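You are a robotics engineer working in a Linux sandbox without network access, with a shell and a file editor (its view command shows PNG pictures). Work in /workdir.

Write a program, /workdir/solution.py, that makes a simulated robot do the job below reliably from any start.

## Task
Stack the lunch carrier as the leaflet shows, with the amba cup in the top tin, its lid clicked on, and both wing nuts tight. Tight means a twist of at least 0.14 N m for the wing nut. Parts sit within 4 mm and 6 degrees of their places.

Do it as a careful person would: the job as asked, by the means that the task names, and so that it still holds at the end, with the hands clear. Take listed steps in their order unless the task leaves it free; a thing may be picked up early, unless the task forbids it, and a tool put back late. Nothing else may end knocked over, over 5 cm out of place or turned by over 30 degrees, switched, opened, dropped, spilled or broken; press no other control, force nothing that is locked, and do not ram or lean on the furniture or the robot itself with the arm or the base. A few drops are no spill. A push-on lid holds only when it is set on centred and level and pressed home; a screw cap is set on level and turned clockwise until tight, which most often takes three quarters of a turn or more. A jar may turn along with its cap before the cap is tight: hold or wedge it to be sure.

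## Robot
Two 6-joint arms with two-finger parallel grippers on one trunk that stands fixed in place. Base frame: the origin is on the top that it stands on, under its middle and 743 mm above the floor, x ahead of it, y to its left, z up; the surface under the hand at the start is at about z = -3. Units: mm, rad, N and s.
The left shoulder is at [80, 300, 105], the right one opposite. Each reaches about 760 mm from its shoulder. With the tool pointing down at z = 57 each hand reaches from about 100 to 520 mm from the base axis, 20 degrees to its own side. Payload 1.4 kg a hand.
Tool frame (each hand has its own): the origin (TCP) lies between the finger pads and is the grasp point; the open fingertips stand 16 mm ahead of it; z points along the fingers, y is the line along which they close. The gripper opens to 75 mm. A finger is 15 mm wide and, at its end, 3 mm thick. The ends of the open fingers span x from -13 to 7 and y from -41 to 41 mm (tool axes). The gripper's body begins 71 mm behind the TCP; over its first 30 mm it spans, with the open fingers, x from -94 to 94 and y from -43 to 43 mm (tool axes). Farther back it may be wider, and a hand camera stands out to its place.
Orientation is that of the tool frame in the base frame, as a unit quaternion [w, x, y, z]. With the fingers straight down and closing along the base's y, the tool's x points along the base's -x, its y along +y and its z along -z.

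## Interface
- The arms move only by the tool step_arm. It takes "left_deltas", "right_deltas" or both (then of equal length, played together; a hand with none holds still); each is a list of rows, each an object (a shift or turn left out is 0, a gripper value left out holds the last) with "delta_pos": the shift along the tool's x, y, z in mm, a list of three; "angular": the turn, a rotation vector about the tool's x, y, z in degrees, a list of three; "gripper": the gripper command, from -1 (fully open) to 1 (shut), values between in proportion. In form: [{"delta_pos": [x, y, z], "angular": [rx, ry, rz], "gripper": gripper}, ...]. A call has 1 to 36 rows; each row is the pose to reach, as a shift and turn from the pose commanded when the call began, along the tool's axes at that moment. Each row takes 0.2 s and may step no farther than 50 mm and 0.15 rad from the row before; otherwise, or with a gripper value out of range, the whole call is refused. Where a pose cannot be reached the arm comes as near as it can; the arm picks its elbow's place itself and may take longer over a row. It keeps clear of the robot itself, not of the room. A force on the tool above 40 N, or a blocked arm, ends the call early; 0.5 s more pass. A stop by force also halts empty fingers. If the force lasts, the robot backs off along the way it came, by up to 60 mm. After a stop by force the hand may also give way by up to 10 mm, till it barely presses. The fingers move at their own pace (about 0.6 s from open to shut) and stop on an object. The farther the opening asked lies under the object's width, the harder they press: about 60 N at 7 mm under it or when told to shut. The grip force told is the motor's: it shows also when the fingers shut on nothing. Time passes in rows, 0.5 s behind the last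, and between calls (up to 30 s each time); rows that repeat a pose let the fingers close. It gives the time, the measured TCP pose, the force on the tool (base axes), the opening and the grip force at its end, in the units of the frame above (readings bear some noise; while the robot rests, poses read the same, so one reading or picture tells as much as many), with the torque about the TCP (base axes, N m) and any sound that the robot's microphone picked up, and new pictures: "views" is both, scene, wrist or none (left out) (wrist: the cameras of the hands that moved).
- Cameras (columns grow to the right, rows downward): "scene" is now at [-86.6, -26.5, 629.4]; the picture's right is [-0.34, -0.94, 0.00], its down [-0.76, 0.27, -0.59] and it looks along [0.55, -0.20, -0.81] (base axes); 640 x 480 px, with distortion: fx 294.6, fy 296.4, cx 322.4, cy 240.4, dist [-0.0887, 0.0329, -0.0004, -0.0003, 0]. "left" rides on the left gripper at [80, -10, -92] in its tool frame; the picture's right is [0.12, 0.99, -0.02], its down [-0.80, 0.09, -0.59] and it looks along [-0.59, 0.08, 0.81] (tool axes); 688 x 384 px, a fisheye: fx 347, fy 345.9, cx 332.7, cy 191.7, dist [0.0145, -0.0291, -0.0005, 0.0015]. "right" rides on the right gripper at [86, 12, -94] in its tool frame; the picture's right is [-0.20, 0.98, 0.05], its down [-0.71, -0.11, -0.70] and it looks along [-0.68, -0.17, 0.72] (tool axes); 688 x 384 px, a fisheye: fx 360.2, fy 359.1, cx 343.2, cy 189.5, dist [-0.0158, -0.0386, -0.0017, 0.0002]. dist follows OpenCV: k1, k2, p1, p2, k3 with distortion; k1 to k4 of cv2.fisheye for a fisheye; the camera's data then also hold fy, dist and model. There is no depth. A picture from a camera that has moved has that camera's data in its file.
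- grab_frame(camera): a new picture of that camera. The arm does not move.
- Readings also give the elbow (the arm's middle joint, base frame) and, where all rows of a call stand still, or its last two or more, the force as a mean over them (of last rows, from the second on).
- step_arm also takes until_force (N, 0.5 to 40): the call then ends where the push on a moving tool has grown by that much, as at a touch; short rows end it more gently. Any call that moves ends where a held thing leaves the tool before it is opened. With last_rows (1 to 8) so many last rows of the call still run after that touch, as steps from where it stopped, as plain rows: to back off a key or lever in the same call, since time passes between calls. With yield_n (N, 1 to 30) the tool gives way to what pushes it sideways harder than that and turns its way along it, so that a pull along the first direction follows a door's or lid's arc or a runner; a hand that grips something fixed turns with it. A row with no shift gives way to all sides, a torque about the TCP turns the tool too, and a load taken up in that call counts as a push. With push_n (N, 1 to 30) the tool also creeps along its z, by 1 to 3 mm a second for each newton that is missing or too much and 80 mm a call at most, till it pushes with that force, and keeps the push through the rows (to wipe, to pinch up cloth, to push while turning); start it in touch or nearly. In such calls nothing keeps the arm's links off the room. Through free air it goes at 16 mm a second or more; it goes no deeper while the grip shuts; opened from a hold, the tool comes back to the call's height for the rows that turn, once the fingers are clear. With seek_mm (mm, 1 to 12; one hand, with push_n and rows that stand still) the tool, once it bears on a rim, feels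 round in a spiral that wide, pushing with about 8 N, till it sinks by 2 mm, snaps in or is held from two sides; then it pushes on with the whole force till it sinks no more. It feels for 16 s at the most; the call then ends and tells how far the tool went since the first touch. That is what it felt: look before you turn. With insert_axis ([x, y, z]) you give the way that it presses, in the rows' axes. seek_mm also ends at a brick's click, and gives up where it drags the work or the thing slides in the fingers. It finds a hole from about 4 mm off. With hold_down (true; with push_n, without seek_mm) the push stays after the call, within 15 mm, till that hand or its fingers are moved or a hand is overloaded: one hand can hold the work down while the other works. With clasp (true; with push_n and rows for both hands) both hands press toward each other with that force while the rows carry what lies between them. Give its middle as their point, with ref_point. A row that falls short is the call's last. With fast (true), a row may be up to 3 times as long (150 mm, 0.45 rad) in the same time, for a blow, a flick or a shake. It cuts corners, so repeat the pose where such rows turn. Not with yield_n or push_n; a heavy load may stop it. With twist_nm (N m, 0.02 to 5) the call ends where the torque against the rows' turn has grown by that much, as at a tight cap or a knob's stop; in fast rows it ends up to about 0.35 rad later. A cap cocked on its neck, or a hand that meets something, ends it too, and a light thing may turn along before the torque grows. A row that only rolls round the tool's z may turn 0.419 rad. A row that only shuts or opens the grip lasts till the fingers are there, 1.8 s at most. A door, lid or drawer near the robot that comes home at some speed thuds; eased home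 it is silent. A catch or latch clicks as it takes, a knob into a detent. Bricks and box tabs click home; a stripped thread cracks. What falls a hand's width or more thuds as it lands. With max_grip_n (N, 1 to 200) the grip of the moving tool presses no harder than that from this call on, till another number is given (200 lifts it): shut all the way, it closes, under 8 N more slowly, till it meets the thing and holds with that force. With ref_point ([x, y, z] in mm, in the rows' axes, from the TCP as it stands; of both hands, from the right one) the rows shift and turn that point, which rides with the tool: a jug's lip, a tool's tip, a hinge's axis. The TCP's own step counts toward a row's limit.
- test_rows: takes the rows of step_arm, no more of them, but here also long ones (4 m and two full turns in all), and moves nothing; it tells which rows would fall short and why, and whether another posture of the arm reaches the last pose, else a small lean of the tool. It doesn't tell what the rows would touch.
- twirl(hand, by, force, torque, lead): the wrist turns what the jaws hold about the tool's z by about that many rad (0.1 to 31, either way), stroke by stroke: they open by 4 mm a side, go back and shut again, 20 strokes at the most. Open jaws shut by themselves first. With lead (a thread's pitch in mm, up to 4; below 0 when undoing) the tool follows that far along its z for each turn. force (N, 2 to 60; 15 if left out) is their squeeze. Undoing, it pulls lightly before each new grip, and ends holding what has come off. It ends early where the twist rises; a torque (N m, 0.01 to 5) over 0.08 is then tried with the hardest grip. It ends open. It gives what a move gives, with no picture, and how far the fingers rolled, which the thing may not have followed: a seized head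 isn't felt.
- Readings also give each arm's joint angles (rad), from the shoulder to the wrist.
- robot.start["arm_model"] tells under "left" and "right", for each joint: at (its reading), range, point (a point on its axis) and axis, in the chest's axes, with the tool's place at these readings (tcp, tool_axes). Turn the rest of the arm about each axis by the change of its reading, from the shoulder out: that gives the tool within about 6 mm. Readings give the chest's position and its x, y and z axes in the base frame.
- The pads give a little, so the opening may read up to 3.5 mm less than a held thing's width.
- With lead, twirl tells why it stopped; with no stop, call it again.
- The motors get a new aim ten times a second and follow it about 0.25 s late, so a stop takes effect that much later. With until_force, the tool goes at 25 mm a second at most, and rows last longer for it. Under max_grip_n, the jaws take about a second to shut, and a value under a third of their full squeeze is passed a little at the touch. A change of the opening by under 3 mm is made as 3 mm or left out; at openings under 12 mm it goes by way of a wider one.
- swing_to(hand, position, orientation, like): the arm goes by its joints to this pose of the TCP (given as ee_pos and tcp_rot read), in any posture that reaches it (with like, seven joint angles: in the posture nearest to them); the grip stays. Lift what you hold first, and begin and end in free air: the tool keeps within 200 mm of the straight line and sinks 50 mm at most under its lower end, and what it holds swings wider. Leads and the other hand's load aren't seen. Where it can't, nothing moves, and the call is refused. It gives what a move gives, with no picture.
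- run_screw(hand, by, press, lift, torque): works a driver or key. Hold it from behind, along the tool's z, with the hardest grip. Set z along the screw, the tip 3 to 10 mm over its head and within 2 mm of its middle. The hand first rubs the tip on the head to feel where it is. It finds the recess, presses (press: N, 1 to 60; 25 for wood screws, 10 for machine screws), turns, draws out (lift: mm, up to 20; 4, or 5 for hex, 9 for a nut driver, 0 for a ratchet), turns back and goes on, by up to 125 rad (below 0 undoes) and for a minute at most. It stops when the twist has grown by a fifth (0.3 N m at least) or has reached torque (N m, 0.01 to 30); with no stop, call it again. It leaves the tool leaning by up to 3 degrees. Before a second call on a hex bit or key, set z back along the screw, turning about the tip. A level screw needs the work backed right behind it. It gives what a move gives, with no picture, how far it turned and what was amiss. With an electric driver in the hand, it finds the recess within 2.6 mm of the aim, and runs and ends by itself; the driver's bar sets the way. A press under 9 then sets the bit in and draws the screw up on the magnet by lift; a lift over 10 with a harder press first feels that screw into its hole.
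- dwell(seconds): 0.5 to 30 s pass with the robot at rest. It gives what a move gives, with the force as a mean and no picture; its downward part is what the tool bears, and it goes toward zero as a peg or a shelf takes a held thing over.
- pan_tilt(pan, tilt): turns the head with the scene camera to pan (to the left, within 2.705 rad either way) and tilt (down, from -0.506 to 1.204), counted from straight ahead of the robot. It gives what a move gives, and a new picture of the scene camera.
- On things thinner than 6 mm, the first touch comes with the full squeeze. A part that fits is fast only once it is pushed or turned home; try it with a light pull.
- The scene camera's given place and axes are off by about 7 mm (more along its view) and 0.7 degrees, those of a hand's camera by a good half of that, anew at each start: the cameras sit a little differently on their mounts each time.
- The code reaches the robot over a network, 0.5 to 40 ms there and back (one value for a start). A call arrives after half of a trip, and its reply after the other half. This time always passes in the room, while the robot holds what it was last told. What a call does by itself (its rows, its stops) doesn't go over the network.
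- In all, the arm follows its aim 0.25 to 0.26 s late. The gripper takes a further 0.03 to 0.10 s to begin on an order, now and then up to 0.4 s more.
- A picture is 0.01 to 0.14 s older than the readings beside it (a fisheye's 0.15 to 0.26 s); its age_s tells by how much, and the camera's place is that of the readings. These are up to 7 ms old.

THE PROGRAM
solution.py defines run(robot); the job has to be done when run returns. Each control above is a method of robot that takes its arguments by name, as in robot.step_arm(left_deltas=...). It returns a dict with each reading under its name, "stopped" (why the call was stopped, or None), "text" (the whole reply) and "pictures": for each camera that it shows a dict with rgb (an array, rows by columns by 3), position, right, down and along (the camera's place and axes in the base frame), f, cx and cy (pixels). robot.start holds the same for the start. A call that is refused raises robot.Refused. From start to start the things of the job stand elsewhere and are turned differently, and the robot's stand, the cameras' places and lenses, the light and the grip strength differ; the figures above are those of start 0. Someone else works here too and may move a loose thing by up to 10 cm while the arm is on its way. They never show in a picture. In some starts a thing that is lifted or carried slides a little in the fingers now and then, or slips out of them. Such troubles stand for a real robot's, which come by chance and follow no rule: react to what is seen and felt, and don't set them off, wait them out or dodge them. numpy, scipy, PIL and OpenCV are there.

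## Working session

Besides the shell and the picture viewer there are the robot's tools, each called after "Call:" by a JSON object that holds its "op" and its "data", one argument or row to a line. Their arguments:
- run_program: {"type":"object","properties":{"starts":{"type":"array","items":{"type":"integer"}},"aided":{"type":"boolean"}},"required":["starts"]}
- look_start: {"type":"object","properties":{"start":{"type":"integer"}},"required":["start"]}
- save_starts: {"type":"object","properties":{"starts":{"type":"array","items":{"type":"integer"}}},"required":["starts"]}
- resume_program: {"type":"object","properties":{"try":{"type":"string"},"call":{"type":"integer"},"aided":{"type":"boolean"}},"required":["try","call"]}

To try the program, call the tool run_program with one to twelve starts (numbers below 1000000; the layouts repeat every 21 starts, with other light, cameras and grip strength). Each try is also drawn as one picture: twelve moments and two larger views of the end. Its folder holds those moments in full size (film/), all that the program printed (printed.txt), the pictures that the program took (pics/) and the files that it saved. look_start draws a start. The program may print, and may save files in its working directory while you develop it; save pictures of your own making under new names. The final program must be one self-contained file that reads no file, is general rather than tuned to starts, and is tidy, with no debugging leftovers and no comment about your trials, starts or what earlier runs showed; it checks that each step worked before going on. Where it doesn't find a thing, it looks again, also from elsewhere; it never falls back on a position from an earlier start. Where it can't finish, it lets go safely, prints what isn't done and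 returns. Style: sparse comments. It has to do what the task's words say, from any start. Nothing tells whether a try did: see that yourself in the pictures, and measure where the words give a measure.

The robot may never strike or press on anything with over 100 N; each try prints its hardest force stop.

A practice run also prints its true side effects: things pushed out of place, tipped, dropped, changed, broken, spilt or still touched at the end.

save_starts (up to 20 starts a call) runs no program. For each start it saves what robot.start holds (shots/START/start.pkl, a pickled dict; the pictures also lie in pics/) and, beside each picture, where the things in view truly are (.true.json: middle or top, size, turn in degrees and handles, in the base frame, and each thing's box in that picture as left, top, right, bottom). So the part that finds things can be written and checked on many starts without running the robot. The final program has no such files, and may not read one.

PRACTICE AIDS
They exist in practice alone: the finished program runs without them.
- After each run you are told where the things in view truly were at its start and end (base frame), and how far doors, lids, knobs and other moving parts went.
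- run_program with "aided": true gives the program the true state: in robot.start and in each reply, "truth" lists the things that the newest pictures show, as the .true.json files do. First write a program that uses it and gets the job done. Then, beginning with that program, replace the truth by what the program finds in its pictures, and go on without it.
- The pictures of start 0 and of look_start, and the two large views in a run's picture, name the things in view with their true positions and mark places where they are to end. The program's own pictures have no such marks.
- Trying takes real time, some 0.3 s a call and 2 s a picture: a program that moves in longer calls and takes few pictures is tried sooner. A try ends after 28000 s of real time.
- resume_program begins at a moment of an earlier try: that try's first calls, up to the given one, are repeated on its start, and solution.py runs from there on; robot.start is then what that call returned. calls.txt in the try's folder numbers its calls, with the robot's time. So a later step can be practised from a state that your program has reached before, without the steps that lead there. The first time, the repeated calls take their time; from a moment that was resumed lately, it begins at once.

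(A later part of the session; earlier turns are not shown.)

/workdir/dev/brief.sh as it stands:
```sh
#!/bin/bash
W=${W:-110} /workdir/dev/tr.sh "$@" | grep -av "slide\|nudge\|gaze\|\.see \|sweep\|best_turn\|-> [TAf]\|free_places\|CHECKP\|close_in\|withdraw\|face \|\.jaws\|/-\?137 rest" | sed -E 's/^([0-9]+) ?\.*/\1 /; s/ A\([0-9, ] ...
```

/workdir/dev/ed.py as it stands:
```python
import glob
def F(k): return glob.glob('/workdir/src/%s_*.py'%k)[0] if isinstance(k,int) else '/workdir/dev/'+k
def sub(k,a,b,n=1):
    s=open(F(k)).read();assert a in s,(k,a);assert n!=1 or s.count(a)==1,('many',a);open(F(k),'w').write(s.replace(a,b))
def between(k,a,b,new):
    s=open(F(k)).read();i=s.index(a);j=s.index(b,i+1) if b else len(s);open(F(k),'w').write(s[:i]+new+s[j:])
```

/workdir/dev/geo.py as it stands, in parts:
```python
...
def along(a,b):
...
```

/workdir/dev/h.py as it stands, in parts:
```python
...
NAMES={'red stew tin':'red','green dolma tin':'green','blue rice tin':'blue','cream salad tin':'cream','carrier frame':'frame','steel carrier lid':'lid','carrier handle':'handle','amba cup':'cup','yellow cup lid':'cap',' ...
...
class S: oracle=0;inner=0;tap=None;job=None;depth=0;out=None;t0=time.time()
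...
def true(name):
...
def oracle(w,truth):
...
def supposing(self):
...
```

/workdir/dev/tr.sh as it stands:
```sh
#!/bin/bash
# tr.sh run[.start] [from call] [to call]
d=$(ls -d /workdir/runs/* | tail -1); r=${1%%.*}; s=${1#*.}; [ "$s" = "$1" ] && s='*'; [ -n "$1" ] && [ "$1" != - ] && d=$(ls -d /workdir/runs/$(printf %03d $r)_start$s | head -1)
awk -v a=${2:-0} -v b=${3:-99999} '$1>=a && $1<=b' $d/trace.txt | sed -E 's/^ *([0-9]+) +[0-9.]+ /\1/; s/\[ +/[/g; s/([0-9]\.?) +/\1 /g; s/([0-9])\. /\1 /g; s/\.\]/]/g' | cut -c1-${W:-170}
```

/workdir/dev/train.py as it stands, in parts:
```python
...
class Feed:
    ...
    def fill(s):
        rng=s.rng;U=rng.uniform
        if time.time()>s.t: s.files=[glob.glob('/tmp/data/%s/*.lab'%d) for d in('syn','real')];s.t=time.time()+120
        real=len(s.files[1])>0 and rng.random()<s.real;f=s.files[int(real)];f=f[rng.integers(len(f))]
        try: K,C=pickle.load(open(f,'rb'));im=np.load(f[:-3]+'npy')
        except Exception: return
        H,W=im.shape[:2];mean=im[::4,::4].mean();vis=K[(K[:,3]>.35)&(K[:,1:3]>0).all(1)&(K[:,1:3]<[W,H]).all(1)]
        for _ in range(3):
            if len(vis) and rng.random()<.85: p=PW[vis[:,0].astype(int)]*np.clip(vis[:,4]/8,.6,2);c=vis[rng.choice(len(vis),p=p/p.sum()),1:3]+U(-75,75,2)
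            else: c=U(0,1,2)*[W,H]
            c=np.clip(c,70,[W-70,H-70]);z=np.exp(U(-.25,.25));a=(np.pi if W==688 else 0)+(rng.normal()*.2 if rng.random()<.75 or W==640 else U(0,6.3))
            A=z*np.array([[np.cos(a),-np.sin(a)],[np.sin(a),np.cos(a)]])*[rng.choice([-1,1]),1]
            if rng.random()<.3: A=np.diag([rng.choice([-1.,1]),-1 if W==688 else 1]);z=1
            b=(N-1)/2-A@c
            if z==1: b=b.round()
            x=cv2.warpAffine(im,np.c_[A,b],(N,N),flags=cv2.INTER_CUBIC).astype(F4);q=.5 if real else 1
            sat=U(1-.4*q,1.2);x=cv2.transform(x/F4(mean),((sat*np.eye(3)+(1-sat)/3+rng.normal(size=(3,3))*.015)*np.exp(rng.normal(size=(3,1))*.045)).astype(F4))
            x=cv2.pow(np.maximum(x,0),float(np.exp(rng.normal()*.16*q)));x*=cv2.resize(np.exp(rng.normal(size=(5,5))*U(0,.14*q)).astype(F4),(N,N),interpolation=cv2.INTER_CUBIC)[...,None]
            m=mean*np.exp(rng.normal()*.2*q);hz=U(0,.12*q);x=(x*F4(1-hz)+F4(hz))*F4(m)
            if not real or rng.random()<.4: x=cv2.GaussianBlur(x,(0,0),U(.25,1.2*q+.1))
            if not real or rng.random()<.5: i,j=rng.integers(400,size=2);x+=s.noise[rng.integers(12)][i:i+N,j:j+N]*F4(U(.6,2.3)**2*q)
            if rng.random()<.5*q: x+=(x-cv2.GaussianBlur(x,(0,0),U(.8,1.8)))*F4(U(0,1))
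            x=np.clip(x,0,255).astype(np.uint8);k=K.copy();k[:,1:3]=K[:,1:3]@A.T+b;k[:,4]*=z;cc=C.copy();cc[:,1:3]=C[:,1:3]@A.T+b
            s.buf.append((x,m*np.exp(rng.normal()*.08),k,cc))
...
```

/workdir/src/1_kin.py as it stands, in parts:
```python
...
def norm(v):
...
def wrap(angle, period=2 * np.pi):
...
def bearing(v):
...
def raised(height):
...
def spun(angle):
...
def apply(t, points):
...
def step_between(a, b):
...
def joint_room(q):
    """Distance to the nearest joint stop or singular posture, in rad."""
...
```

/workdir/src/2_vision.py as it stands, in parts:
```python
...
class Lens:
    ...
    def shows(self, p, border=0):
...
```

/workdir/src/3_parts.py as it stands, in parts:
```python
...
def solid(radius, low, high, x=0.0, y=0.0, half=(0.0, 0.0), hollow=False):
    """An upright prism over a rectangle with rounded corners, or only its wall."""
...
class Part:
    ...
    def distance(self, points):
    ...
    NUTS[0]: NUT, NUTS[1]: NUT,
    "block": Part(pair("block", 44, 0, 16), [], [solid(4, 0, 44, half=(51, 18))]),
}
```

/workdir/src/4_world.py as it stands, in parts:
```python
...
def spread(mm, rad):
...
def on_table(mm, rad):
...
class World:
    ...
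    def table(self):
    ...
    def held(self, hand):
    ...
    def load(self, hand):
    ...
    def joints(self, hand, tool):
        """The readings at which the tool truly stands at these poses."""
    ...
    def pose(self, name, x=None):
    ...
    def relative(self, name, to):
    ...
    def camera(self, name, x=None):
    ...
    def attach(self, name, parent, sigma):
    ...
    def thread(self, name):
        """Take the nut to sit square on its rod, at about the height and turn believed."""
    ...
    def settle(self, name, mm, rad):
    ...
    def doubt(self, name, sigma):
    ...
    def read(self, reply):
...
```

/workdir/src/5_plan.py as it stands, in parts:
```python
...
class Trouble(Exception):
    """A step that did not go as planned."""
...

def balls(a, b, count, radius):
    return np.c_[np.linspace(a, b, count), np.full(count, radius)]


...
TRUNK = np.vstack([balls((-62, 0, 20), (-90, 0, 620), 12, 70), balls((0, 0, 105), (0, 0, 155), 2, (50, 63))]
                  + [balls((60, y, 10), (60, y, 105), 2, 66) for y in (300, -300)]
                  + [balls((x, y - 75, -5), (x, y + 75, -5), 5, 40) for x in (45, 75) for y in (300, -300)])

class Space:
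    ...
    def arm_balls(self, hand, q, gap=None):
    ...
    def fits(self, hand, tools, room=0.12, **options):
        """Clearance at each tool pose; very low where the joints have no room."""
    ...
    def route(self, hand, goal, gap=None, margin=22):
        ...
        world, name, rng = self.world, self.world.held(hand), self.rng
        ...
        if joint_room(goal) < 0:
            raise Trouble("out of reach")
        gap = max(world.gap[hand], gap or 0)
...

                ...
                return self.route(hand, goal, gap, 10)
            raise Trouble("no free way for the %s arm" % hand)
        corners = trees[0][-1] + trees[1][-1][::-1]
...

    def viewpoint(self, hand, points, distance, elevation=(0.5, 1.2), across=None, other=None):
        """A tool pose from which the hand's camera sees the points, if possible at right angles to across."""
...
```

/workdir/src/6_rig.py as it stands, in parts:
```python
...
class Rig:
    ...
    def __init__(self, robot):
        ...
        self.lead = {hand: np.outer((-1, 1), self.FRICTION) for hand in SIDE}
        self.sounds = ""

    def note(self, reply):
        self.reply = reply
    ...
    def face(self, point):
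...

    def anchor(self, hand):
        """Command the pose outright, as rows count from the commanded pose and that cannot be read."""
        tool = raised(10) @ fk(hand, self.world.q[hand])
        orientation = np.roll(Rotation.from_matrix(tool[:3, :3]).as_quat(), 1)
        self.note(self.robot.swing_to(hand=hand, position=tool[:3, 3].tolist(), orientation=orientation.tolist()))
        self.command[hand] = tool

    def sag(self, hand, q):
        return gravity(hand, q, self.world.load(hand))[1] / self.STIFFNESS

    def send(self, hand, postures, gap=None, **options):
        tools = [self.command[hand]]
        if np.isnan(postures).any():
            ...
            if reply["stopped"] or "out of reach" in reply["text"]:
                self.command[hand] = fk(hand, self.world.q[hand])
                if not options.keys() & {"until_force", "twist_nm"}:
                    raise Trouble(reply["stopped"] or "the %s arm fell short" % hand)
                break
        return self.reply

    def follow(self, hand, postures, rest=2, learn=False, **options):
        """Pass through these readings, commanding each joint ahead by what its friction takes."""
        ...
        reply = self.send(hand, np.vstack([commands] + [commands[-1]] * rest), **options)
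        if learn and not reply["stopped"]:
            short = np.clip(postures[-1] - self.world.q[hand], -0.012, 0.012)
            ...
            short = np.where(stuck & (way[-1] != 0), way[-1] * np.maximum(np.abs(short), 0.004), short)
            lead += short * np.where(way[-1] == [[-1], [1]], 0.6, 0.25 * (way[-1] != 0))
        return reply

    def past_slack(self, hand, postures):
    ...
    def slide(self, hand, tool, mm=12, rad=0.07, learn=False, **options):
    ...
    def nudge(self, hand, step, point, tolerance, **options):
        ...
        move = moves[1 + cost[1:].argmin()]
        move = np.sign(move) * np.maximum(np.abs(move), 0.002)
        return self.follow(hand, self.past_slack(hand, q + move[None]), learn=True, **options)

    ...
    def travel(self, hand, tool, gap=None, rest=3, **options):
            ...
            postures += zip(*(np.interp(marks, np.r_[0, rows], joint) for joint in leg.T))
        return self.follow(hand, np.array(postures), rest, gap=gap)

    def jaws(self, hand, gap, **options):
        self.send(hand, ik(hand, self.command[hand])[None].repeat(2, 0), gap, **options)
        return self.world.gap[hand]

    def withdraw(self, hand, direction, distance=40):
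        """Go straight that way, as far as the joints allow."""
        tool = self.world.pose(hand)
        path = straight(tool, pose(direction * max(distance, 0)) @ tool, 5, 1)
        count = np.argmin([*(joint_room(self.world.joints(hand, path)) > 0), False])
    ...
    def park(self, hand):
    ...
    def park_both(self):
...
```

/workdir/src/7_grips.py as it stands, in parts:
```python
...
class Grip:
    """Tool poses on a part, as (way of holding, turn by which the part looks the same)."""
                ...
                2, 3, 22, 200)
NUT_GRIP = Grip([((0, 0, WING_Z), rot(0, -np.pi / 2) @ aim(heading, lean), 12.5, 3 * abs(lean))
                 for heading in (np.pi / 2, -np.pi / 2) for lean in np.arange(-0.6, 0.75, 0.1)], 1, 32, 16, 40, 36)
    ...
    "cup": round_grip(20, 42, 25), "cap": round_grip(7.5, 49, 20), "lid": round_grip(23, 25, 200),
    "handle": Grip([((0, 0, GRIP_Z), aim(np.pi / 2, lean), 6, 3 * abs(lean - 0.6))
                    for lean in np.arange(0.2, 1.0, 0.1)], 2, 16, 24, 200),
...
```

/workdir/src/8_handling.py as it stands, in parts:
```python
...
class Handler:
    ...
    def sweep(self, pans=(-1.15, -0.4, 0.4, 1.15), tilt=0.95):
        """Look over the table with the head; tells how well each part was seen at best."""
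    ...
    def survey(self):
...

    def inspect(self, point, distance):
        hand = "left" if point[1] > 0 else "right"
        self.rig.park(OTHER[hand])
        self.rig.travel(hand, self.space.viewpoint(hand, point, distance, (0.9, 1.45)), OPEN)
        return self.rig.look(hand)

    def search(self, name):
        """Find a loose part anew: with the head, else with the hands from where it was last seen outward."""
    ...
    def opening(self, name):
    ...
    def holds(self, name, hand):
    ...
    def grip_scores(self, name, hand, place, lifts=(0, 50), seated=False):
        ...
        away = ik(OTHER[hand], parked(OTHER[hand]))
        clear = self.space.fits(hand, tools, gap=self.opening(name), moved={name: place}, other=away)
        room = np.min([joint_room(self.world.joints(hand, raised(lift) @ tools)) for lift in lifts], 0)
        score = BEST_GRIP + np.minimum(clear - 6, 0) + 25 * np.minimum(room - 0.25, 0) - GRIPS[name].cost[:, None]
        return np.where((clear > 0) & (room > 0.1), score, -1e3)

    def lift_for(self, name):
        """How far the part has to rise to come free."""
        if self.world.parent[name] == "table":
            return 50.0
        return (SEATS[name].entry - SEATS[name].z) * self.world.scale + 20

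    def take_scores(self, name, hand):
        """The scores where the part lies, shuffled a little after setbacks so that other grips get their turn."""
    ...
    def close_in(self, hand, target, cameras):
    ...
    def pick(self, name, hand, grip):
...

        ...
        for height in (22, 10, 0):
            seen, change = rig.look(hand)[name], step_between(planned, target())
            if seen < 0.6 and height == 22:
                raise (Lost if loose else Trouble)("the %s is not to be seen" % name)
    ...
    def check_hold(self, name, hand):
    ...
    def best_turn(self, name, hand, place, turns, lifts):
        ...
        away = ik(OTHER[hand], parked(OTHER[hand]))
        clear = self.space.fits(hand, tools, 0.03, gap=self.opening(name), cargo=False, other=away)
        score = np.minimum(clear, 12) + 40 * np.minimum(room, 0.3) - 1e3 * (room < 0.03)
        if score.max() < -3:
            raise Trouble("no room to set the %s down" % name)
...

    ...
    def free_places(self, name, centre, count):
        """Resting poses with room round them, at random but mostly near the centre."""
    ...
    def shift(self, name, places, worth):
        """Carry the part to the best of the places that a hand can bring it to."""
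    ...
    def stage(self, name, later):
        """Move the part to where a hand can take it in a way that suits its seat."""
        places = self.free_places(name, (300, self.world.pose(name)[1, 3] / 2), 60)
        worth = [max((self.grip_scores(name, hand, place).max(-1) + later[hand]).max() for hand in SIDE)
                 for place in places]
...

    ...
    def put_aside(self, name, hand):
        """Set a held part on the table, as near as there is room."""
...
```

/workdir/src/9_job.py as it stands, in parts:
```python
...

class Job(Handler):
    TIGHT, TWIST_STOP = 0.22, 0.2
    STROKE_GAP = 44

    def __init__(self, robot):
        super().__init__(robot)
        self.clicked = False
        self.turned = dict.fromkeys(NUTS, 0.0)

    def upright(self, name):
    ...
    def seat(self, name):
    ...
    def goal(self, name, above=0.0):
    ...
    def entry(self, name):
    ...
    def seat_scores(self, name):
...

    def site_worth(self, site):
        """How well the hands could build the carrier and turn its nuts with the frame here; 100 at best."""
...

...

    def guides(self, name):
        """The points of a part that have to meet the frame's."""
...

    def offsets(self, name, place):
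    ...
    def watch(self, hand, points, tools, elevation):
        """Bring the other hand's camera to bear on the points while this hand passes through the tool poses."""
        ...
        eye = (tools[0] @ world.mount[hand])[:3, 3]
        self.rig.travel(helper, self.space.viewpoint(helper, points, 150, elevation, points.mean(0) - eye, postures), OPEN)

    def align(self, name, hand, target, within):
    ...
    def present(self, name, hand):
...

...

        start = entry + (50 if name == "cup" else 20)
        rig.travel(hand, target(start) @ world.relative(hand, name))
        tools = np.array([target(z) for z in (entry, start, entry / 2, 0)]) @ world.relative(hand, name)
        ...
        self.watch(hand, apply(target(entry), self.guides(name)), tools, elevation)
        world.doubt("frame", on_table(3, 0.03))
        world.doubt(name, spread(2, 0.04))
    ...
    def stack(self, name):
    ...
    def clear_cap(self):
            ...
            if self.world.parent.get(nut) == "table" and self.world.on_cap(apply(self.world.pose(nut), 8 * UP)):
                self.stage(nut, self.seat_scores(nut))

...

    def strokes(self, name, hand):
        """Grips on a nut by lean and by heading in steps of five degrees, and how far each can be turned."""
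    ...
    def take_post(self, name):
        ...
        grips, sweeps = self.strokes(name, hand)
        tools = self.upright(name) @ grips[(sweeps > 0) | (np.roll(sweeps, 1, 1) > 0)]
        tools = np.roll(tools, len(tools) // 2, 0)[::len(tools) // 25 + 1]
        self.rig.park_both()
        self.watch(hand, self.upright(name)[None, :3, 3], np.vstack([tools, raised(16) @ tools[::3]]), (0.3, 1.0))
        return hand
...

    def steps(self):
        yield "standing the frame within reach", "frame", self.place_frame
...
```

```bash
cd /workdir/dev; python3 - <<'EOF'
from replay import *
import re
class R: start=pickle.load(open('/workdir/shots/0/start.pkl','rb'))
h.S.tap=types.SimpleNamespace(n=0,t=0,truth=[],dump=lambda *a:None);S.out=open(os.devnull,'w')
job=Job(R);sp=job.space
O=pickle.load(open('/tmp/data/probe.pkl','rb'))
T=np.array([o[0] for o in O]);y=np.array(['body' in o[1] for o in O]);q=ik('right',T)
P,Rr,_=sp.arm_balls('right',q);P=P[:,3:];Rr=Rr[3:]
D=norm(P[:,:,None]-TRUNK[:,:3])-TRUNK[:,3]-Rr[:,None];c=D.min((1,2));print(len(Rr),len(FINGER))
for i in np.nonzero(y&(c>-1))[0]:
    a,b=np.unravel_index(D[i].argmin(),D[i].shape);print(int(c[i]),a,b,'tcp',T[i,:3,3].astype(int),'cam',P[i,-1].astype(int),'wrist',P[i,-8].astype(int),re.search('short by (\S+)',O[i][1])[1],O[i][1][150:190])
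EOF
```

```text
96 29
14 36 12 tcp [  58 -109   12] cam [  78 -123  149] wrist [137  25 119] 29.0  from here; it does with the tool turned
8 9 4 tcp [  87 -183  110] cam [  72 -282  209] wrist [ -28 -164  259] 21.0  from here; it does with the tool turned
2 10 37 tcp [  92 -185   25] cam [ 195 -284   23] wrist [ 242 -184  142] 33.0  from here)
5 38 12 tcp [  85 -101   16] cam [ 133 -136  143] wrist [141  26 143] 13.0 from here; it does with the tool turned 
6 95 37 tcp [ 202 -259   14] cam [  81 -207   65] wrist [ 193 -143  165] 3.0 from here; it does with the tool turned 
10 47 0 tcp [ 23 -87  27] cam [  89 -110  149] wrist [ -41 -206  160] 22.0  from here)
9 67 17 tcp [ 107 -140   27] cam [ 88 -68 145] wrist [ 164 -202  197] 9.0 from here; it does with the tool turned 
6 64 17 tcp [  56 -177   52] cam [  17 -125  175] wrist [ 176 -153  198] 27.0  from here; it does with the tool turned
0 63 37 tcp [  59 -137   33] cam [105 -83 154] wrist [ 211 -204  126] 28.0  from here; it does with the tool turned
8 42 37 tcp [  45 -160   14] cam [ -30 -270   59] wrist [ -18 -175  192] 104.0 e from here; it does with the tool turne
1 31 17 tcp [  43 -184   63] cam [ 121 -219  176] wrist [ -18 -165  241] 20.0 from here; it does with the tool turned 
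0 60 17 tcp [ 135 -226   68] cam [  71 -217  193] wrist [ 217 -278  233] 6.0 from here; it does with the tool turned 
0 12 37 tcp [  68 -154   41] cam [ 175 -140  133] wrist [  45 -165  229] 37.0  from here)
16 95 13 tcp [ 20 104  25] cam [ 29 101 161] wrist [176  46 117] 67.0  from here; it does with the tool turned
3 31 12 tcp [24 75 28] cam [143  -5  30] wrist [163  98 154] 47.0  from here)
7 16 27 tcp [  26 -138   12] cam [ 166 -166   28] wrist [ 118 -121  177] 37.0  from here; it does with the tool turned
2 63 37 tcp [ 108 -119   39] cam [ 117 -105  178] wrist [ 187 -250  152] 9.0 rom here; it does with the tool turned b
18 95 13 tcp [69 -5 39] cam [105 -12 173] wrist [ 221 -102  102] 11.0 from here; it does with the tool turned 
3 35 17 tcp [ 114 -185   59] cam [ 186 -229  172] wrist [  63 -144  237] 21.0  from here; it does with the tool turned<stdin>:11: SyntaxWarning: invalid escape sequence '\S'
```

```bash
cd /workdir/dev; cp -r ../src /tmp/data/src_ctx5; python3 - <<'EOF'
from ed import *
# --- plan
sub(5,'''                  + [balls((60, y, 10), (60, y, 105), 2, 66) for y in (300, -300)]
''','''                  + [balls((0, -210, 120), (0, 210, 120), 9, 45)]
                  + [balls((60, y, 10), (60, y, 105), 2, 66) for y in (300, -300)]
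''')
between(5,'    def viewpoint(',None,'''    def viewpoints(self, hand, points, distance, elevation, across=None, other=None):
        """Tool poses, best first, from which the hand's camera sees the points, if possible at right angles to across."""
        world, rng, count = self.world, self.rng, 30000
        points = np.reshape(points, (-1, 3))
        far = distance * rng.uniform(1, 1.6, count) ** 2
        slope = np.minimum(rng.uniform(elevation[0] - 0.2, elevation[1] + 0.3, count), 1.5)
        axes = aim(rng.uniform(-np.pi, np.pi, count), np.pi / 2 - slope)
        eyes = pose(points.mean(0) - axes[..., 2] * far[:, None], axes @ rot(2, rng.uniform(-np.pi, np.pi, count))
                    @ rot(0, rng.uniform(-0.32, -0.08, count)) @ rot(1, rng.uniform(-0.3, 0.3, count)))
        tools = eyes @ inv(world.camera(hand)) @ world.pose(hand)
        q = world.joints(hand, tools)
        cost = 2 * far / distance + 0.3 * norm(q - world.q[hand]) + 8 * np.abs(slope - np.clip(slope, *elevation))
        if across is not None:
            cost += 4 * (axes[..., 2] @ across / norm(across)) ** 2
        cost += 20 * (~world.lens[hand].shows(apply(inv(eyes), points), 50)).mean(-1)
        within, best = np.nonzero(joint_room(q) > 0.12)[0], []
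        for batch in np.array_split(within[np.argsort(cost[within])], 16):
            best += [*batch[self.fits(hand, tools[batch], gap=OPEN, other=other) > 24]]
            if len(best) > 120:
                break
        best, partner = np.array(best, int), OTHER[hand]
        screens, size, _ = self.arm_balls(partner, world.q[partner] if other is None else other[0])
        eye = eyes[best, None, None, :3, 3]
        rays = eye + (1 - np.geomspace(0.03, 0.9, 24))[:, None] * (points[:, None] - eye)
        hidden = ((norm(rays[..., None, :] - screens) < size + 2).any(-1)
                  | (self.distance(rays, (world.held(partner), "frame")) < 0)).any(-1)
        return tools[best[np.argsort(cost[best] + 10 * hidden.mean(-1))]]

''')
# --- rig
sub(6,'''        self.sounds = ""

''','''        self.adrift, self.sounds = set(SIDE), ""

''')
between(6,'    def anchor(','    def sag(','''    def anchor(self, hand):
        """Command the pose outright: rows count from the commanded pose, which is unknown at first and after a stop."""
        q = self.world.q[hand]
        tool = self.command[hand] = fk(hand, q - self.sag(hand, q))
        orientation = np.roll(Rotation.from_matrix(tool[:3, :3]).as_quat(), 1)
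        self.adrift.add(hand)
        with suppress(self.robot.Refused):
            if not self.note(self.robot.swing_to(hand=hand, position=tool[:3, 3].tolist(), orientation=orientation.tolist(),
                                                 like=list(self.reply[hand + "_joint angles"])))["stopped"]:
                self.adrift.remove(hand)

''')
sub(6,'''                self.command[hand] = fk(hand, self.world.q[hand])
                if not options.keys() & {"until_force", "twist_nm"}:
                    raise Trouble(reply["stopped"] or "the %s arm fell short" % hand)
                break
''','''                self.anchor(hand)
                raise Trouble(reply["stopped"] or "the %s arm fell short" % hand)
''')
sub(6,'if learn and not reply["stopped"]:','if learn:')
sub(6,'''0.6, 0.25 * (way[-1] != 0))
''','''0.6, 0.25 * (way[-1] != 0))
            lead.clip(np.outer((-2.3, -0.3), self.FRICTION), np.outer((0.3, 2.3), self.FRICTION), lead)
''')
sub(6,'np.maximum(np.abs(move), 0.002)','np.clip(np.abs(move), 0.002, 0.1)')
sub(6,'''        return self.follow(hand, np.array(postures), rest, gap=gap)
''','''        self.follow(hand, np.array(postures), rest, gap=gap)
        if hand in self.adrift:
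            self.anchor(hand)

    def go_and_see(self, hand, points, *view):
        for tool in self.space.viewpoints(hand, points, *view)[:15:5]:
            with suppress(NoWay):
                return self.travel(hand, tool, OPEN)
        raise NoWay("no place to look from")
''')
sub(5,'''def balls(''','''class NoWay(Trouble):
    """A move that was not begun, as there is no room for it."""


def balls(''')
sub(5,'''            raise Trouble("out of reach")''','''            raise NoWay("out of reach")''')
sub(5,'raise Trouble("no free way','raise NoWay("no free way')
sub(3,'solid(4, 0, 44, half=(51, 18))','solid(14, 0, 54, half=(51, 18))')
# --- grips
between(7,'NUT_GRIP','GRIPS = ','''NUT_GRIP = Grip([((0, 0, WING_Z), aim(np.pi / 2, side * lean), 12.5, 3 * abs(lean - 1.45))
                 for side in (1, -1) for lean in np.arange(0.4, 2.2, 0.1)], 2, 32, 16, 40, 36)
''')
between(7,'    "handle": Grip','}\n\n\nSeat','''    "handle": Grip([((0, 0, GRIP_Z), rot(1, tilt) @ aim(np.pi / 2, lean), 6, 3 * abs(lean - 0.6) + 4 * abs(tilt))
                    for lean in np.arange(0.2, 1.0, 0.1) for tilt in np.linspace(-0.4, 0.4, 5)], 2, 16, 24, 200),
''')
sub(7,'''}


Seat =''','''}
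EAR_GRIP = Grip([((-ROD_X, 0, PLATE_TOP + level * TIN_PITCH + EAR_Z), aim(heading, lean), 10,
                  4 * abs(heading) + 4 * abs(lean - 1.2) + level)
                 for level in (2, 3) for heading in np.linspace(-0.3, 0.3, 5) for lean in np.arange(0.9, 1.5, 0.1)],
                1, 23, 22, 200)

Seat =''')
# --- handling
sub(8,'self.rig.travel(hand, self.space.viewpoint(hand, point, distance, (0.9, 1.45)), OPEN)','self.rig.go_and_see(hand, point, distance, elevation)')
sub(8,'def inspect(self, point, distance):','def inspect(self, point, distance, elevation=(0.9, 1.45)):')
between(8,'        clear = self.space.fits(hand, tools, gap=self.opening(name), moved','    def lift_for','''        room = np.min([joint_room(self.world.joints(hand, raised(lift) @ tools)) for lift in lifts], 0)
        clear = np.where(room > 0.1, 100.0, -1.0)
        for lift in np.linspace(0, lifts[-1], 3):
            ok = clear > 0
            clear[ok] = np.minimum(clear[ok], self.space.fits(hand, raised(lift) @ tools[ok], 0.1, gap=self.opening(name),
                                                              moved={name: place}, other=away) - min(lift / 8, 5))
        score = BEST_GRIP + np.minimum(clear - 6, 0) + 25 * np.minimum(room - 0.25, 0) - GRIPS[name].cost[:, None]
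        return np.where(clear > 0, score, -1e3)

''')
EOF
grep -n "Grip(" ../src/7*; python3 build.py
```

```text
21:    return Grip(ways, 24, width, 18, force)
24:TIN_GRIP = Grip([(rot(2, side * angle) @ (0, side * TIN_RADIUS, 42), aim(side * angle, lean), 10, 6 * abs(lean - 0.5))
27:NUT_GRIP = Grip([((0, 0, WING_Z), aim(np.pi / 2, side * lean), 12.5, 3 * abs(lean - 1.45))
30:    "frame": Grip([((ROD_X, 0, z), aim(heading, lean), 4, abs(lean - 1.2) + z / 100) for z in (85, 130, 175)
34:    "handle": Grip([((0, 0, GRIP_Z), rot(1, tilt) @ aim(np.pi / 2, lean), 6, 3 * abs(lean - 0.6) + 4 * abs(tilt))
37:EAR_GRIP = Grip([((-ROD_X, 0, PLATE_TOP + level * TIN_PITCH + EAR_Z), aim(heading, lean), 10,
393507
```

```bash
cd /workdir/dev; python3 - <<'EOF'
from ed import *
between(8,'        clear = self.space.fits(hand, tools, 0.03, gap=self.opening(name), cargo=False','        if score.max() < -3','''        low, high = (self.space.fits(hand, raised(lift) @ tools, 0.03, gap=self.opening(name), cargo=False, other=away)
                     for lift in (0, lifts[-1]))
        score = np.minimum(low, 12) + np.minimum(high, 30) / 3 + 40 * np.minimum(room, 0.3) - 1e3 * (room < 0.03)
''')
sub(8,'''            seen, change = rig.look(hand)[name], step_between(planned, target())
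''','''            if name == "frame":
                rig.face(target()[:3, 3])
            seen, change = rig.look(hand)[name], step_between(planned, target())
''')
sub(8,'''        places = self.free_places(name, (300, self.world.pose(name)[1, 3] / 2), 60)
''','''        places = self.free_places(name, (300, self.world.pose(name)[1, 3] / 2), 1000)
        places = places[norm(places[:, :2, 3] - SWEET_SPOT) > 190][:60]
''')
between(9,'    def site_worth','    def guides','''    def crowding(self, site):
        """What lies on this site, or so near that no hand could take it from beside the growing stack."""
        world, names = self.world, []
        with world.supposing():
            world.lay("frame", site[:3, 3], bearing(site[:3, 0]), 1, 0.01)
            for name in ("block", *SEATS):
                if name in world.parent:
                    gap = PARTS["frame"].distance(apply(world.relative(name, "frame"), PARTS[name].shell * world.scale)).min()
                    if gap < 10 or gap < 150 and name in SEATS and all(self.take_scores(name, hand).max() < 24 for hand in SIDE):
                        names.append(name)
                if name in SEATS:
                    world.put(name, SEATS[name].base, self.seat(name), spread(1, 0.01))
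        return names

    def place_frame(self):
        """Have the frame stand between the arms, a rod toward each; make room there if need be."""
        world = self.world
        x, y, yaw = np.mgrid[270:381:22, -80:81:20, 1.12:2.1:0.225].reshape(3, -1)
        for _ in range(8):
            sites = pose(np.c_[x, y, np.full(len(x), world.table)], rot(2, yaw))
            gaps = {name: PARTS["frame"].distance(apply(inv(sites) @ world.pose(name), PARTS[name].shell * world.scale)).min(-1)
                    for name in world.parent if name != "frame"}
            costs = awkwardness(sites) + sum(np.interp(gap, (19, 20, 80), (10, 1.5, 0)) * (20 if name == "block" else 1)
                                             for name, gap in gaps.items())
            here, best = self.upright("frame"), costs.argmin()
            stays = awkwardness(here) < 4 and "block" not in self.crowding(here)
            in_the_way = self.crowding(here) if stays else [name for name in gaps if gaps[name][best] < 20]
            in_the_way = [name for name in in_the_way if name in SEATS]
            if in_the_way:
                self.fetch_away(in_the_way[0])
            elif stays:
                return
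            else:
                sites, costs = (table[np.min(list(gaps.values()), 0) >= 20] for table in (sites, costs))
                stops = self.free_places("frame", (SWEET_SPOT + here[:2, 3]) / 2, 150)
                self.shift("frame", np.vstack([sites, stops]), np.r_[200 - 2 * costs, 100 - awkwardness(stops)])
        raise Trouble("the frame finds no place")

    def fetch_away(self, name):
        setbacks = self.setbacks
        self.persist(name, partial(self.stage, name, dict.fromkeys(SIDE, 0)))
        self.setbacks = setbacks

''')
sub(9,'''class Job(Handler):
    TIGHT, TWIST_STOP = 0.22, 0.2
''','''def awkwardness(site):
    """Under 4 where both hands can build the carrier and turn its nuts."""
    off = (site[..., :2, 3] - SWEET_SPOT) / (35, 50)
    return (off ** 2).sum(-1) + (wrap(bearing(site[..., :3, 0]) - np.pi / 2, np.pi) / 0.3) ** 2


class Job(Handler):
    TIGHT = 0.25
''')
sub(9,'''        self.clicked = False
        self.turned = dict.fromkeys(NUTS, 0.0)
''','''        self.twists = {name: [] for name in NUTS}
''')
sub(9,'''        self.rig.travel(helper, self.space.viewpoint(helper, points, 150, elevation, points.mean(0) - eye, postures), OPEN)
''','''        with suppress(NoWay):
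            self.rig.go_and_see(helper, points, 150, elevation, points.mean(0) - eye, postures)
''')
between(9,'        rig.travel(hand, target(start)','        world.doubt("frame", on_table(3, 0.03))','''        for _ in range(3):
            rig.travel(hand, target(start) @ world.relative(hand, name))
            world.doubt("frame", on_table(3, 0.03))
            world.doubt(name, spread(2, 0.04))
            rig.look("scene", hand)
            self.check_hold(name, hand)
            if norm(self.offsets(name, target(start))).max() < 25:
                break
        tools = np.array([target(z) for z in (entry + 4, start, entry / 2, 0)]) @ world.relative(hand, name)
        elevation = (0.7, 1.2) if name in ("cup", "cap") else (0.15, 0.55)
        self.watch(hand, apply(target(entry), self.guides(name)), tools, elevation)
''')
sub(9,'''                self.stage(nut, self.seat_scores(nut))''','''                self.fetch_away(nut)''')
between(9,'    def strokes(','    def steps(','''    def strokes(self, name, hand, other=None):
        """Grips on a nut by lean and by heading in steps of five degrees, and how far each can be turned."""
        headings, leans = -np.arange(72) * np.pi / 36, np.arange(0.4, 0.9, 0.08)[:, None]
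        grips = pose(13 * self.world.scale * UP, aim(headings, leans)) @ raised(-9)
        clear = self.space.fits(hand, self.upright(name) @ grips, 0.07, gap=self.STROKE_GAP, skip=(name,), other=other) > 1
        return grips, np.cumprod([np.roll(clear, -i, 1) for i in range(25)], 0)[1:].sum(0) * np.pi / 36

    def steady(self, name):
        """Hold the carrier by an ear across from the nut, so that it cannot turn along. Tells the free hand."""
        rig, world = self.rig, self.world
        rig.park_both()
        hand = "left" if world.pose(name)[1, 3] < world.pose("frame")[1, 3] else "right"
        grips = spun(np.pi * (SEATS[name].x < 0)) @ EAR_GRIP.tools(world.scale)[:, 0]
        gap = EAR_GRIP.width + EAR_GRIP.spare
        clear = np.min([self.space.fits(hand, self.upright("frame") @ grips @ raised(-back), gap=gap) for back in (0, 45)], 0)
        grip = grips[(np.minimum(clear, 3) - EAR_GRIP.cost - self.setbacks * self.space.rng.random(len(grips))).argmax()]

        def target(back):
            return self.upright("frame") @ grip @ raised(-back)

        rig.travel(hand, target(45), gap)
        grips, sweeps = self.strokes(name, OTHER[hand])
        rig.travel(OTHER[hand], raised(40) @ self.upright(name) @ grips[sweeps >= sweeps.max() / 2][0], self.STROKE_GAP)
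        for back in (22, 10):
            world.doubt("frame", on_table(2, 0.03))
            rig.look(*SIDE)
            rig.slide(hand, target(back))
        rig.look(hand)
        self.close_in(hand, partial(target, 0), (hand,))
        self.steadying = hand
        if not 2 < rig.jaws(hand, 0, max_grip_n=EAR_GRIP.force) < EAR_GRIP.width + 5:
            raise Trouble("the fingers missed the carrier's ear")
        world.doubt("frame", on_table(2, 0.03))
        rig.look(*SIDE)
        return OTHER[hand]

    def let_go(self):
        hand, self.steadying = self.steadying, None
        if hand:
            self.rig.jaws(hand, EAR_GRIP.width + EAR_GRIP.spare)
            self.rig.withdraw(hand, -self.world.pose(hand)[:3, 2])
            self.world.settle("frame", 3, 0.04)

    def wind(self, name, hand, axis, angle):
        """Turn the gripped nut clockwise, in steps that shorten as the twist grows. Tells whether it came tight."""
        rig, world, twists = self.rig, self.world, self.twists[name]
        start, done, high = inv(axis) @ world.pose(hand), 0.0, 0
        while done < angle - 0.02 or high:
            limit = self.TIGHT + np.clip(np.median([0.09, *twists]), 0.06, 0.14)
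            step = np.clip((limit - max([0, *twists[-2:]])) / 0.6, 0.06, 0.45)
            step = min(step, max(angle - done, 0.04))
            tools = axis @ spun(-np.linspace(done, done + step, int(step / 0.1) + 2)[1:]) @ start
            twists.append(rig.follow(hand, world.joints(hand, tools), rest=3)[hand + "_moment"][2])
            done, high = done + step, (high + 1) * (twists[-1] > limit)
            if high == 2:
                return True
        return False

    def stroke(self, name, hand):
        """Grip the nut across its wings or its hub and turn it on. Tells whether it came tight."""
        rig, world = self.rig, self.world
        grips, sweeps = (table[:, ::18] for table in self.strokes(name, hand))
        best = np.unravel_index((sweeps - 0.02 * np.arange(len(sweeps))[:, None]).argmax(), sweeps.shape)
        if sweeps[best] < 0.15:
            raise Trouble("no room to turn the %s" % name)
        rig.travel(hand, raised(16) @ self.upright(name) @ grips[best], self.STROKE_GAP, margin=5)
        rig.look(hand)
        self.close_in(hand, lambda: self.upright(name) @ grips[best], (hand,))
        axis = self.upright(name)
        try:
            if rig.jaws(hand, 0, max_grip_n=200) < 7:
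                world.doubt(name, spread((0, 0, 1), (0, 0, 0.5)))
                raise Trouble("the fingers missed the %s" % name)
            world.attach(name, hand, spread(1.5, 0.1))
            return self.wind(name, hand, axis, sweeps[best])
        finally:
            world.thread(name)
            rig.follow(hand, world.q[hand][None])
            rig.jaws(hand, self.STROKE_GAP)
            rig.withdraw(hand, UP, 16)
            world.doubt("frame", spread((2, 2, 0.3), (0.008, 0.008, 0.03)))
            rig.look(*SIDE)

    def tighten(self, name):
        """Run the nut down until two fresh grips in a row find it tight, on the handle."""
        hand, tight = self.steady(name), 0
        for _ in range(45):
            tight = (tight + 1) * self.stroke(name, hand)
            if tight >= 2 and self.world.relative(name, "handle")[2, 3] < 7.5 + tight / 2:
                return self.let_go()
        raise Trouble("the %s does not come tight" % name)

    def recover(self):
        """After trouble: find out what became of a held part, and clear the hands."""
        rig, world = self.rig, self.world
        self.let_go()
        for hand in SIDE:
            name = world.held(hand)
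            off = norm((world.pose(name) - self.goal(name))[:2, 3]) if name in SEATS else np.inf
            if name and self.holds(name, hand):
                if off < 40:
                    rig.withdraw(hand, UP, (self.goal(name, self.entry(name) + 20) - world.pose(name))[2, 3])
                rig.park(OTHER[hand])
                self.put_aside(name, hand)
            elif name:
                if off < 8:
                    world.put(name, SEATS[name].base, self.seat(name), spread(3, (0.05, 0.05, 0.5)))
                else:
                    world.settle(name, 30, 0.5)
                rig.jaws(hand, self.opening(name) - 4)
                rig.withdraw(hand, -world.pose(hand)[:3, 2] if name == "frame" else UP)
        rig.park_both()
        self.sweep()

    def locate(self, name, trouble):
        """Make sure where the part is, before a step and after trouble with it."""
        world = self.world
        if name in world.parent and world.parent[name] != "table":
            if not trouble or self.twists.get(name):
                return
            world.doubt(name, spread(2, 0.05))
            if any(self.inspect(self.goal(name, 15)[:3, 3], far, (0.6, 1.1))[name] > 0.8 for far in (160, 220)):
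                return
        elif name in world.parent and not isinstance(trouble, Lost):
            self.rig.face(world.pose(name)[:3, 3])
            return
        self.search(name)

    def persist(self, name, action):
        """Do a step, starting it over from a fresh look where it goes wrong."""
        trouble = None
        for self.setbacks in range(8):
            try:
                if trouble:
                    self.recover()
                self.locate(name, trouble)
                return action()
            except Trouble as error:
                trouble = error
        raise trouble

''')
sub(9,'''        self.twists = {name: [] for name in NUTS}
''','''        self.twists, self.steadying = {name: [] for name in NUTS}, None
''')
sub('h.py',"QUIET={","QUIET={'crowding',")
EOF
cat > fake.py <<'EOF'
"""Planner check with a perfect fake robot: fake.py starts..."""
from h import *
import json,glob,h
def truth(s):
    T={}
    for f in glob.glob('/workdir/shots/%d/pics/*.true.json'%s):
        for t in json.load(open(f))['things']:
            if t['name'] in NAMES: T[NAMES[t['name']],tuple(t['centre'])]=t
    return list(T.values())
ALL=dict.fromkeys(PARTS,3.)
def send(self,hand,postures,gap=None,**k):
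    w=self.world;S.tap.n+=1
    if np.isnan(postures).any(): raise Trouble('out of reach')
    if gap is not None:
        f=sys._getframe()
        while gap==0 and f.f_code.co_name not in('pick','stroke','steady'): f=f.f_back
        w.gap[hand]=gap or (GRIPS[f.f_locals['name']].width*w.scale if f.f_code.co_name=='pick' else 20)
    return {}
def follow(self,hand,postures,rest=2,learn=False,**k):
    w=self.world;send(self,hand,postures,**k);before=w.pose(hand);w.q[hand]=postures[-1];n=w.held(hand)
    if sys._getframe(1).f_code.co_name=='wind':
        a=-step_between(before,w.pose(hand))[5];S.turned[n]+=a;w.local[n]=w.local[n]@raised(-a*.155);return {hand+'_moment':(0,0,.09+.5*max(S.turned[n]-S.seat,0))}
    return {}
Rig.send=send;Rig.follow=follow;Rig.anchor=lambda s,hd:s.adrift.discard(hd)
def look(s,*a):
    S.tap.n+=len(a);return ALL
Rig.look=look;Rig.gaze=lambda s,*a:look(s,1);Rig.push=lambda s,*a:setattr(s,'sounds','snap');Space.find_board=lambda s:0;Handler.search=lambda s,n:0
_rel=Handler.release
def release(s,name,hand,parent):
    _rel(s,name,hand,parent)
    if parent!='table': s.world.local[name][2,3]=s.seat(name)[2,3]
Handler.release=release
def setup(s):
    class R: start=pickle.load(open('/workdir/shots/%d/start.pkl'%(s%21),'rb'))
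    S.tap=types.SimpleNamespace(n=0,t=0,truth=truth(s%21),dump=lambda *a:None);os.makedirs('/workdir/runs/999_start%d'%s,exist_ok=True);S.out=open('/workdir/runs/999_start%d/trace.txt'%s,'w');S.turned=dict.fromkeys(NUTS,0.);S.seat=5
    job=Job(R);w=job.world;oracle(w,S.tap.truth);oracle(w,S.tap.truth);job.space.rng=np.random.default_rng(s)
    for t in S.tap.truth:
        if 'leaflet' in t['name']:
            Rm=rot(2,np.radians(t['yaw']));c=np.array(t['centre']);Rm=Rm if Rm[:,1]@c>0 else Rm@rot(2,np.pi)
            job.space.board=pose((*(c-Rm[:,1]*t['size'][1]/2)[:2],w.table),Rm),t['size'][0]/2+25
    return job
if __name__=='__main__':
  for s in map(int,sys.argv[1:]):
    job=setup(s);t0=time.process_time();o=[]
    try:
        job.survey()
        for text,name,action in job.steps():
            n=S.tap.n;job.persist(name,action);o.append('%s%d%s'%(name[:2],S.tap.n-n,'!'*job.setbacks))
        job.recover()
    except Trouble as e: o.append('FAIL %s'%e)
    T=open(S.out.name).read();F=job.world.pose('frame')
    print(s,' '.join(o),'picks',T.count('.pick ')-10,F[:2,3].round(),int(np.degrees(bearing(F[:3,0]))%180),'cpu%d'%(time.process_time()-t0),set(l.split('TROUBLE ')[1] for l in T.split('\n') if 'TROUBLE' in l) or '',flush=True)
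EOF
python3 build.py; time python3 fake.py 0 1 2>&1 | tail -20
```

```text
397836
0 fr47 re59 gr56 bl50 cr44 cu35 ca47 li35 ha62 nu35 FAIL out of reach picks 2 [314. -20.] 89 cpu35 {'out of reach'}
1 fr25 re59 gr56 bl50 cr44 cu35 ca47 li35 ha41 nu35 FAIL out of reach picks 0 [314.  20.] 89 cpu31 {'out of reach'}
real	1m7.569s
user	1m3.105s
sys	0m3.566s
```

```bash
cd /workdir/dev; ./brief.sh 999.1 450 500; ./tr.sh 999.1 40 90 | tr '\n' ';' | cut -c1-2200
```

```text
450 travel left T[314 135 131]/89 45;451 travel right T[314 -47 259]/-90 44;451 TROUBLE out of reach;451 recover;451 let_go;456 locate nut out of reach;456 inspect [314.2 -43.3 213.1] 160 (0.6,1.1);456 go_and_see right [314.2 -43.3 213.1] 160 (0.6,1.1);456 travel right T[303 -71 254]/167 75;458 tighten nut;458 steady nut;459 travel left T[322 135 131]/81 45;460 travel right T[314 -47 259]/-90 44;460 TROUBLE out of reach;460 recover;460 let_go;465 locate nut out of reach;465 inspect [314.2 -43.3 213.1] 160 (0.6,1.1);465 go_and_see right [314.2 -43.3 213.1] 160 (0.6,1.1);465 travel right T[323 -73 263]/-175 75;467 tighten nut;467 steady nut;468 travel left T[314 135 131]/89 45;469 travel right T[314 -47 259]/-90 44;469 TROUBLE out of reach;469 recover;469 let_go;474 locate nut out of reach;474 inspect [314.2 -43.3 213.1] 160 (0.6,1.1);474 go_and_see right [314.2 -43.3 213.1] 160 (0.6,1.1);474 travel right T[314 -80 267]/173 75;476 tighten nut;476 steady nut;477 travel left T[314 135 131]/89 45;478 travel right T[314 -47 259]/-90 44;478 TROUBLE out of reach;478 recover;478 let_go;483 locate nut out of reach;483 inspect [314.2 -43.3 213.1] 160 (0.6,1.1);483 go_and_see right [314.2 -43.3 213.1] 160 (0.6,1.1);483 travel right T[340 -80 266]/-123 75;485 tighten nut;485 steady nut;486 travel left T[314 133 136]/89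 45;487 travel right T[314 -47 259]/-90 44;487 TROUBLE out of reach;487 recover;487 let_go;492 locate nut out of reach;492 inspect [314.2 -43.3 213.1] 160 (0.6,1.1);492 go_and_see right [314.2 -43.3 213.1] 160 (0.6,1.1);492 travel right T[317 -93 252]/-178 75;494 tighten nut;494 steady nut;495 travel left T[314 135 131]/89 45;496 travel right T[314 -47 259]/-90 44;496 TROUBLE out of reach;496 recover;496 let_go;
41....slide right T[461 -387 60]/91;43....slide right T[462 -394 51]/91;45....close_in right fn (right);45.....slide right T[462 -400 42]/91 5 learn=True;47....jaws right 0 max_grip_n=200;48.... -> 2.85;49....slide right T[462 -400 91]/91;51.. -> right;51..face [314.2 20.3 -0 ];52..insert red right;52...present red right;52....best_turn red right T[314 20 -0]/-90 A(2, 4, 4) (0,88,196);52.... -> T[0 0 0]/180;52....travel right T[263 26 244]/-101;55....watch right [[314.3 84 203.9] [314.2 -43.3 203.9]] A(4, 4, 4) (0.15,0.55);55.....go_and_see left [[314.3 84 203.9] [314.2 -43.3 203.9]] 150 (0.15,0.55) [92 102.9 -56.1] A(5, 6);55......travel left T[294 155 231]/165 75;58....slide right T[263 26 232]/-101 mm=6 learn=True;59... -> fn;59...align red right fn 0.8;61....nudge right [0.1 -0.1 -4.2 -0 0 -0 ] [314.2 20.4 212.2] [0.5 0.5 1.5 0 0 0 ];64...slide right T[263 26 217]/-101 mm=3;65...entered red right fn;67... -> True;67...slide right T[263 26 199]/-101 mm=6;70...slide right T[263 26 174]/-101 mm=6;73...slide right T[263 26 149]/-101 mm=6;76...slide right T[263 26 124]/-101 mm=6;79...slide right T[263 26 99]/-101 mm=6;82...slide right T[263 26 74]/-101 mm=6;85...slide right T[263 26 52]/-101 mm=6;88...slide right T[263 26 46]/-101 mm=6;
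```

```bash
cd /workdir/dev; python3 - <<'EOF'
from ed import *
between(9,'        grips, sweeps = self.strokes(name, OTHER[hand])','        for back in','''        self.watch(hand, target(-10)[None, :3, 3], np.array([target(0)]), (0.3, 0.9))
''')
sub(9,'''        rig.look(hand)
        self.close_in(hand, partial(target, 0), (hand,))''','''        self.close_in(hand, partial(target, 0), SIDE)''')
sub(9,'''        rig.look(*SIDE)
        return OTHER[hand]''','''        rig.look(*SIDE)
        rig.go_and_see(OTHER[hand], apply(world.pose(name), 10 * UP), 160, (0.4, 0.8))
        world.doubt(name, spread((0, 0, 1), (0, 0, 0.3)))
        rig.look(OTHER[hand])
        return OTHER[hand]''')
sub(9,'def strokes(self, name, hand, other=None)','def strokes(self, name, hand)')
sub(9,'''        clear = self.space.fits(hand, self.upright(name) @ grips, 0.07, gap=self.STROKE_GAP, skip=(name,), other=other) > 1
''','''        tools = self.upright(name) @ grips
        clear = self.space.fits(hand, tools, 0.07, gap=self.STROKE_GAP, skip=(name,)) > 1
        clear &= joint_room(self.world.joints(hand, raised(16) @ tools)) > 0.02
''')
sub(9,'''        rig.travel(hand, raised(16) @ self.upright(name) @ grips[best], self.STROKE_GAP, margin=5)
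''','''        start = raised(16) @ self.upright(name) @ grips[best]
        rig.travel(hand, start, self.STROKE_GAP, margin=5 if norm((start - world.pose(hand))[:3, 3]) < 25 else 15)
''')
EOF
python3 build.py; (python3 fake.py 0 1 2 3 4 5 6 7 8 9 10 > /tmp/f1.log 2>&1 &) ; timeout 570 python3 fake.py 11 12 13 14 15 16 17 18 19 20 > /tmp/f2.log 2>&1; cat /tmp/f1.log /tmp/f2.log | cut -c1-220
```

```text
398049
0 fr47 re59 gr56 bl50 cr44 cu35 ca47 li35 ha62 nu35 nu124 se35 se124 picks 3 [314. -20.] 89 cpu40 
1 fr25 re59 gr56 bl50 cr44 cu35 ca47 li35 ha41 nu35 nu124 se35 se136 picks 1 [314.  20.] 89 cpu42 
2 fr25 re59 gr53 bl50 cr44 cu35 ca47 li35 ha41 FAIL there is no way to move the nut picks -1 [358.  40.] 89 cpu33 {'there is no way to move the nut'}
3 fr25 re59 gr56 bl50 cr44 cu35 FAIL there is no way to move the cap picks -4 [292.  60.] 90 cpu32 {'there is no way to move the cap'}
4 fr25 re59 gr56 bl50 cr44 cu35 ca47 li35 ha41 nu35 nu135 se35 se137 picks 1 [292.  60.] 89 cpu32 
5 fr25 re59 gr56 bl50 cr44 cu35 ca47 li63! ha62 nu35 nu136 FAIL there is no way to move the second nut picks 2 [314.  -0.] 89 cpu67 {'there is no way to move the second nut', 'no free way for the left arm'}
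6 fr47 re59 gr56 bl50 cr44 cu35 ca47 li35 ha41 nu35 nu124 se35 se125 picks 2 [292.  20.] 89 cpu39 
7 FAIL there is no way to move the lid picks -8 [270.  40.] 89 cpu57 {'there is no way to move the lid'}
8 fr25 re62 gr56 bl50 cr47 cu35 ca69 li35 ha41 nu35 nu137 se35 se137 picks 2 [314.  20.] 89 cpu36 
11 fr1 re58 gr56 bl50 cr44 cu35 ca47 li35 ha41 nu35 nu137 se35 se137 picks 0 [349. -30.] 86 cpu27 
12 fr25 re59 gr56 bl50 cr44 cu35 ca47 li35 ha41 nu35 nu125 se35 se125 picks 1 [314.  60.] 89 cpu34 
13 fr25 re58 gr56 bl50 cr44 cu35 ca47 li35 ha41 nu35 nu137 se35 se137 picks 1 [314.  20.] 89 cpu23 
14 fr25 re58 gr56 bl50 cr44 cu35 ca69 li35 ha41 nu35 nu137 se35 se125 picks 2 [314.  40.] 89 cpu30 
15 fr25 re58 gr56 bl50 cr47 cu35 ca47 li35 ha41 nu35 nu136 se63! se137 picks 2 [336.  -0.] 89 cpu49 {'no free way for the right arm'}
16 fr48 re59 gr56 bl50 cr44 cu35 ca47 li35 ha41 nu35 nu125 se35 se124 picks 2 [336.  20.] 89 cpu58 
17 fr25 re79 gr56 bl50 cr44 cu35 FAIL there is no way to move the cap picks -3 [336. -40.] 89 cpu47 {'there is no way to move the cap'}
18 fr25 re62 gr56 bl50 cr47 cu38 ca47 li35 ha41 FAIL there is no way to move the nut picks -1 [314.  80.] 89 cpu28 {'there is no way to move the nut'}
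19 fr25 re58 gr56 bl50 cr44 cu35 ca70 li35 ha41 nu35 nu137 se35 se136 picks 2 [314.  40.] 90 cpu45 
20 fr25 re58 gr56 bl50 cr44 cu35 ca47 li35 ha41 nu35 nu124 se57 se124 picks 2 [314.  20.] 90 cpu55 
```

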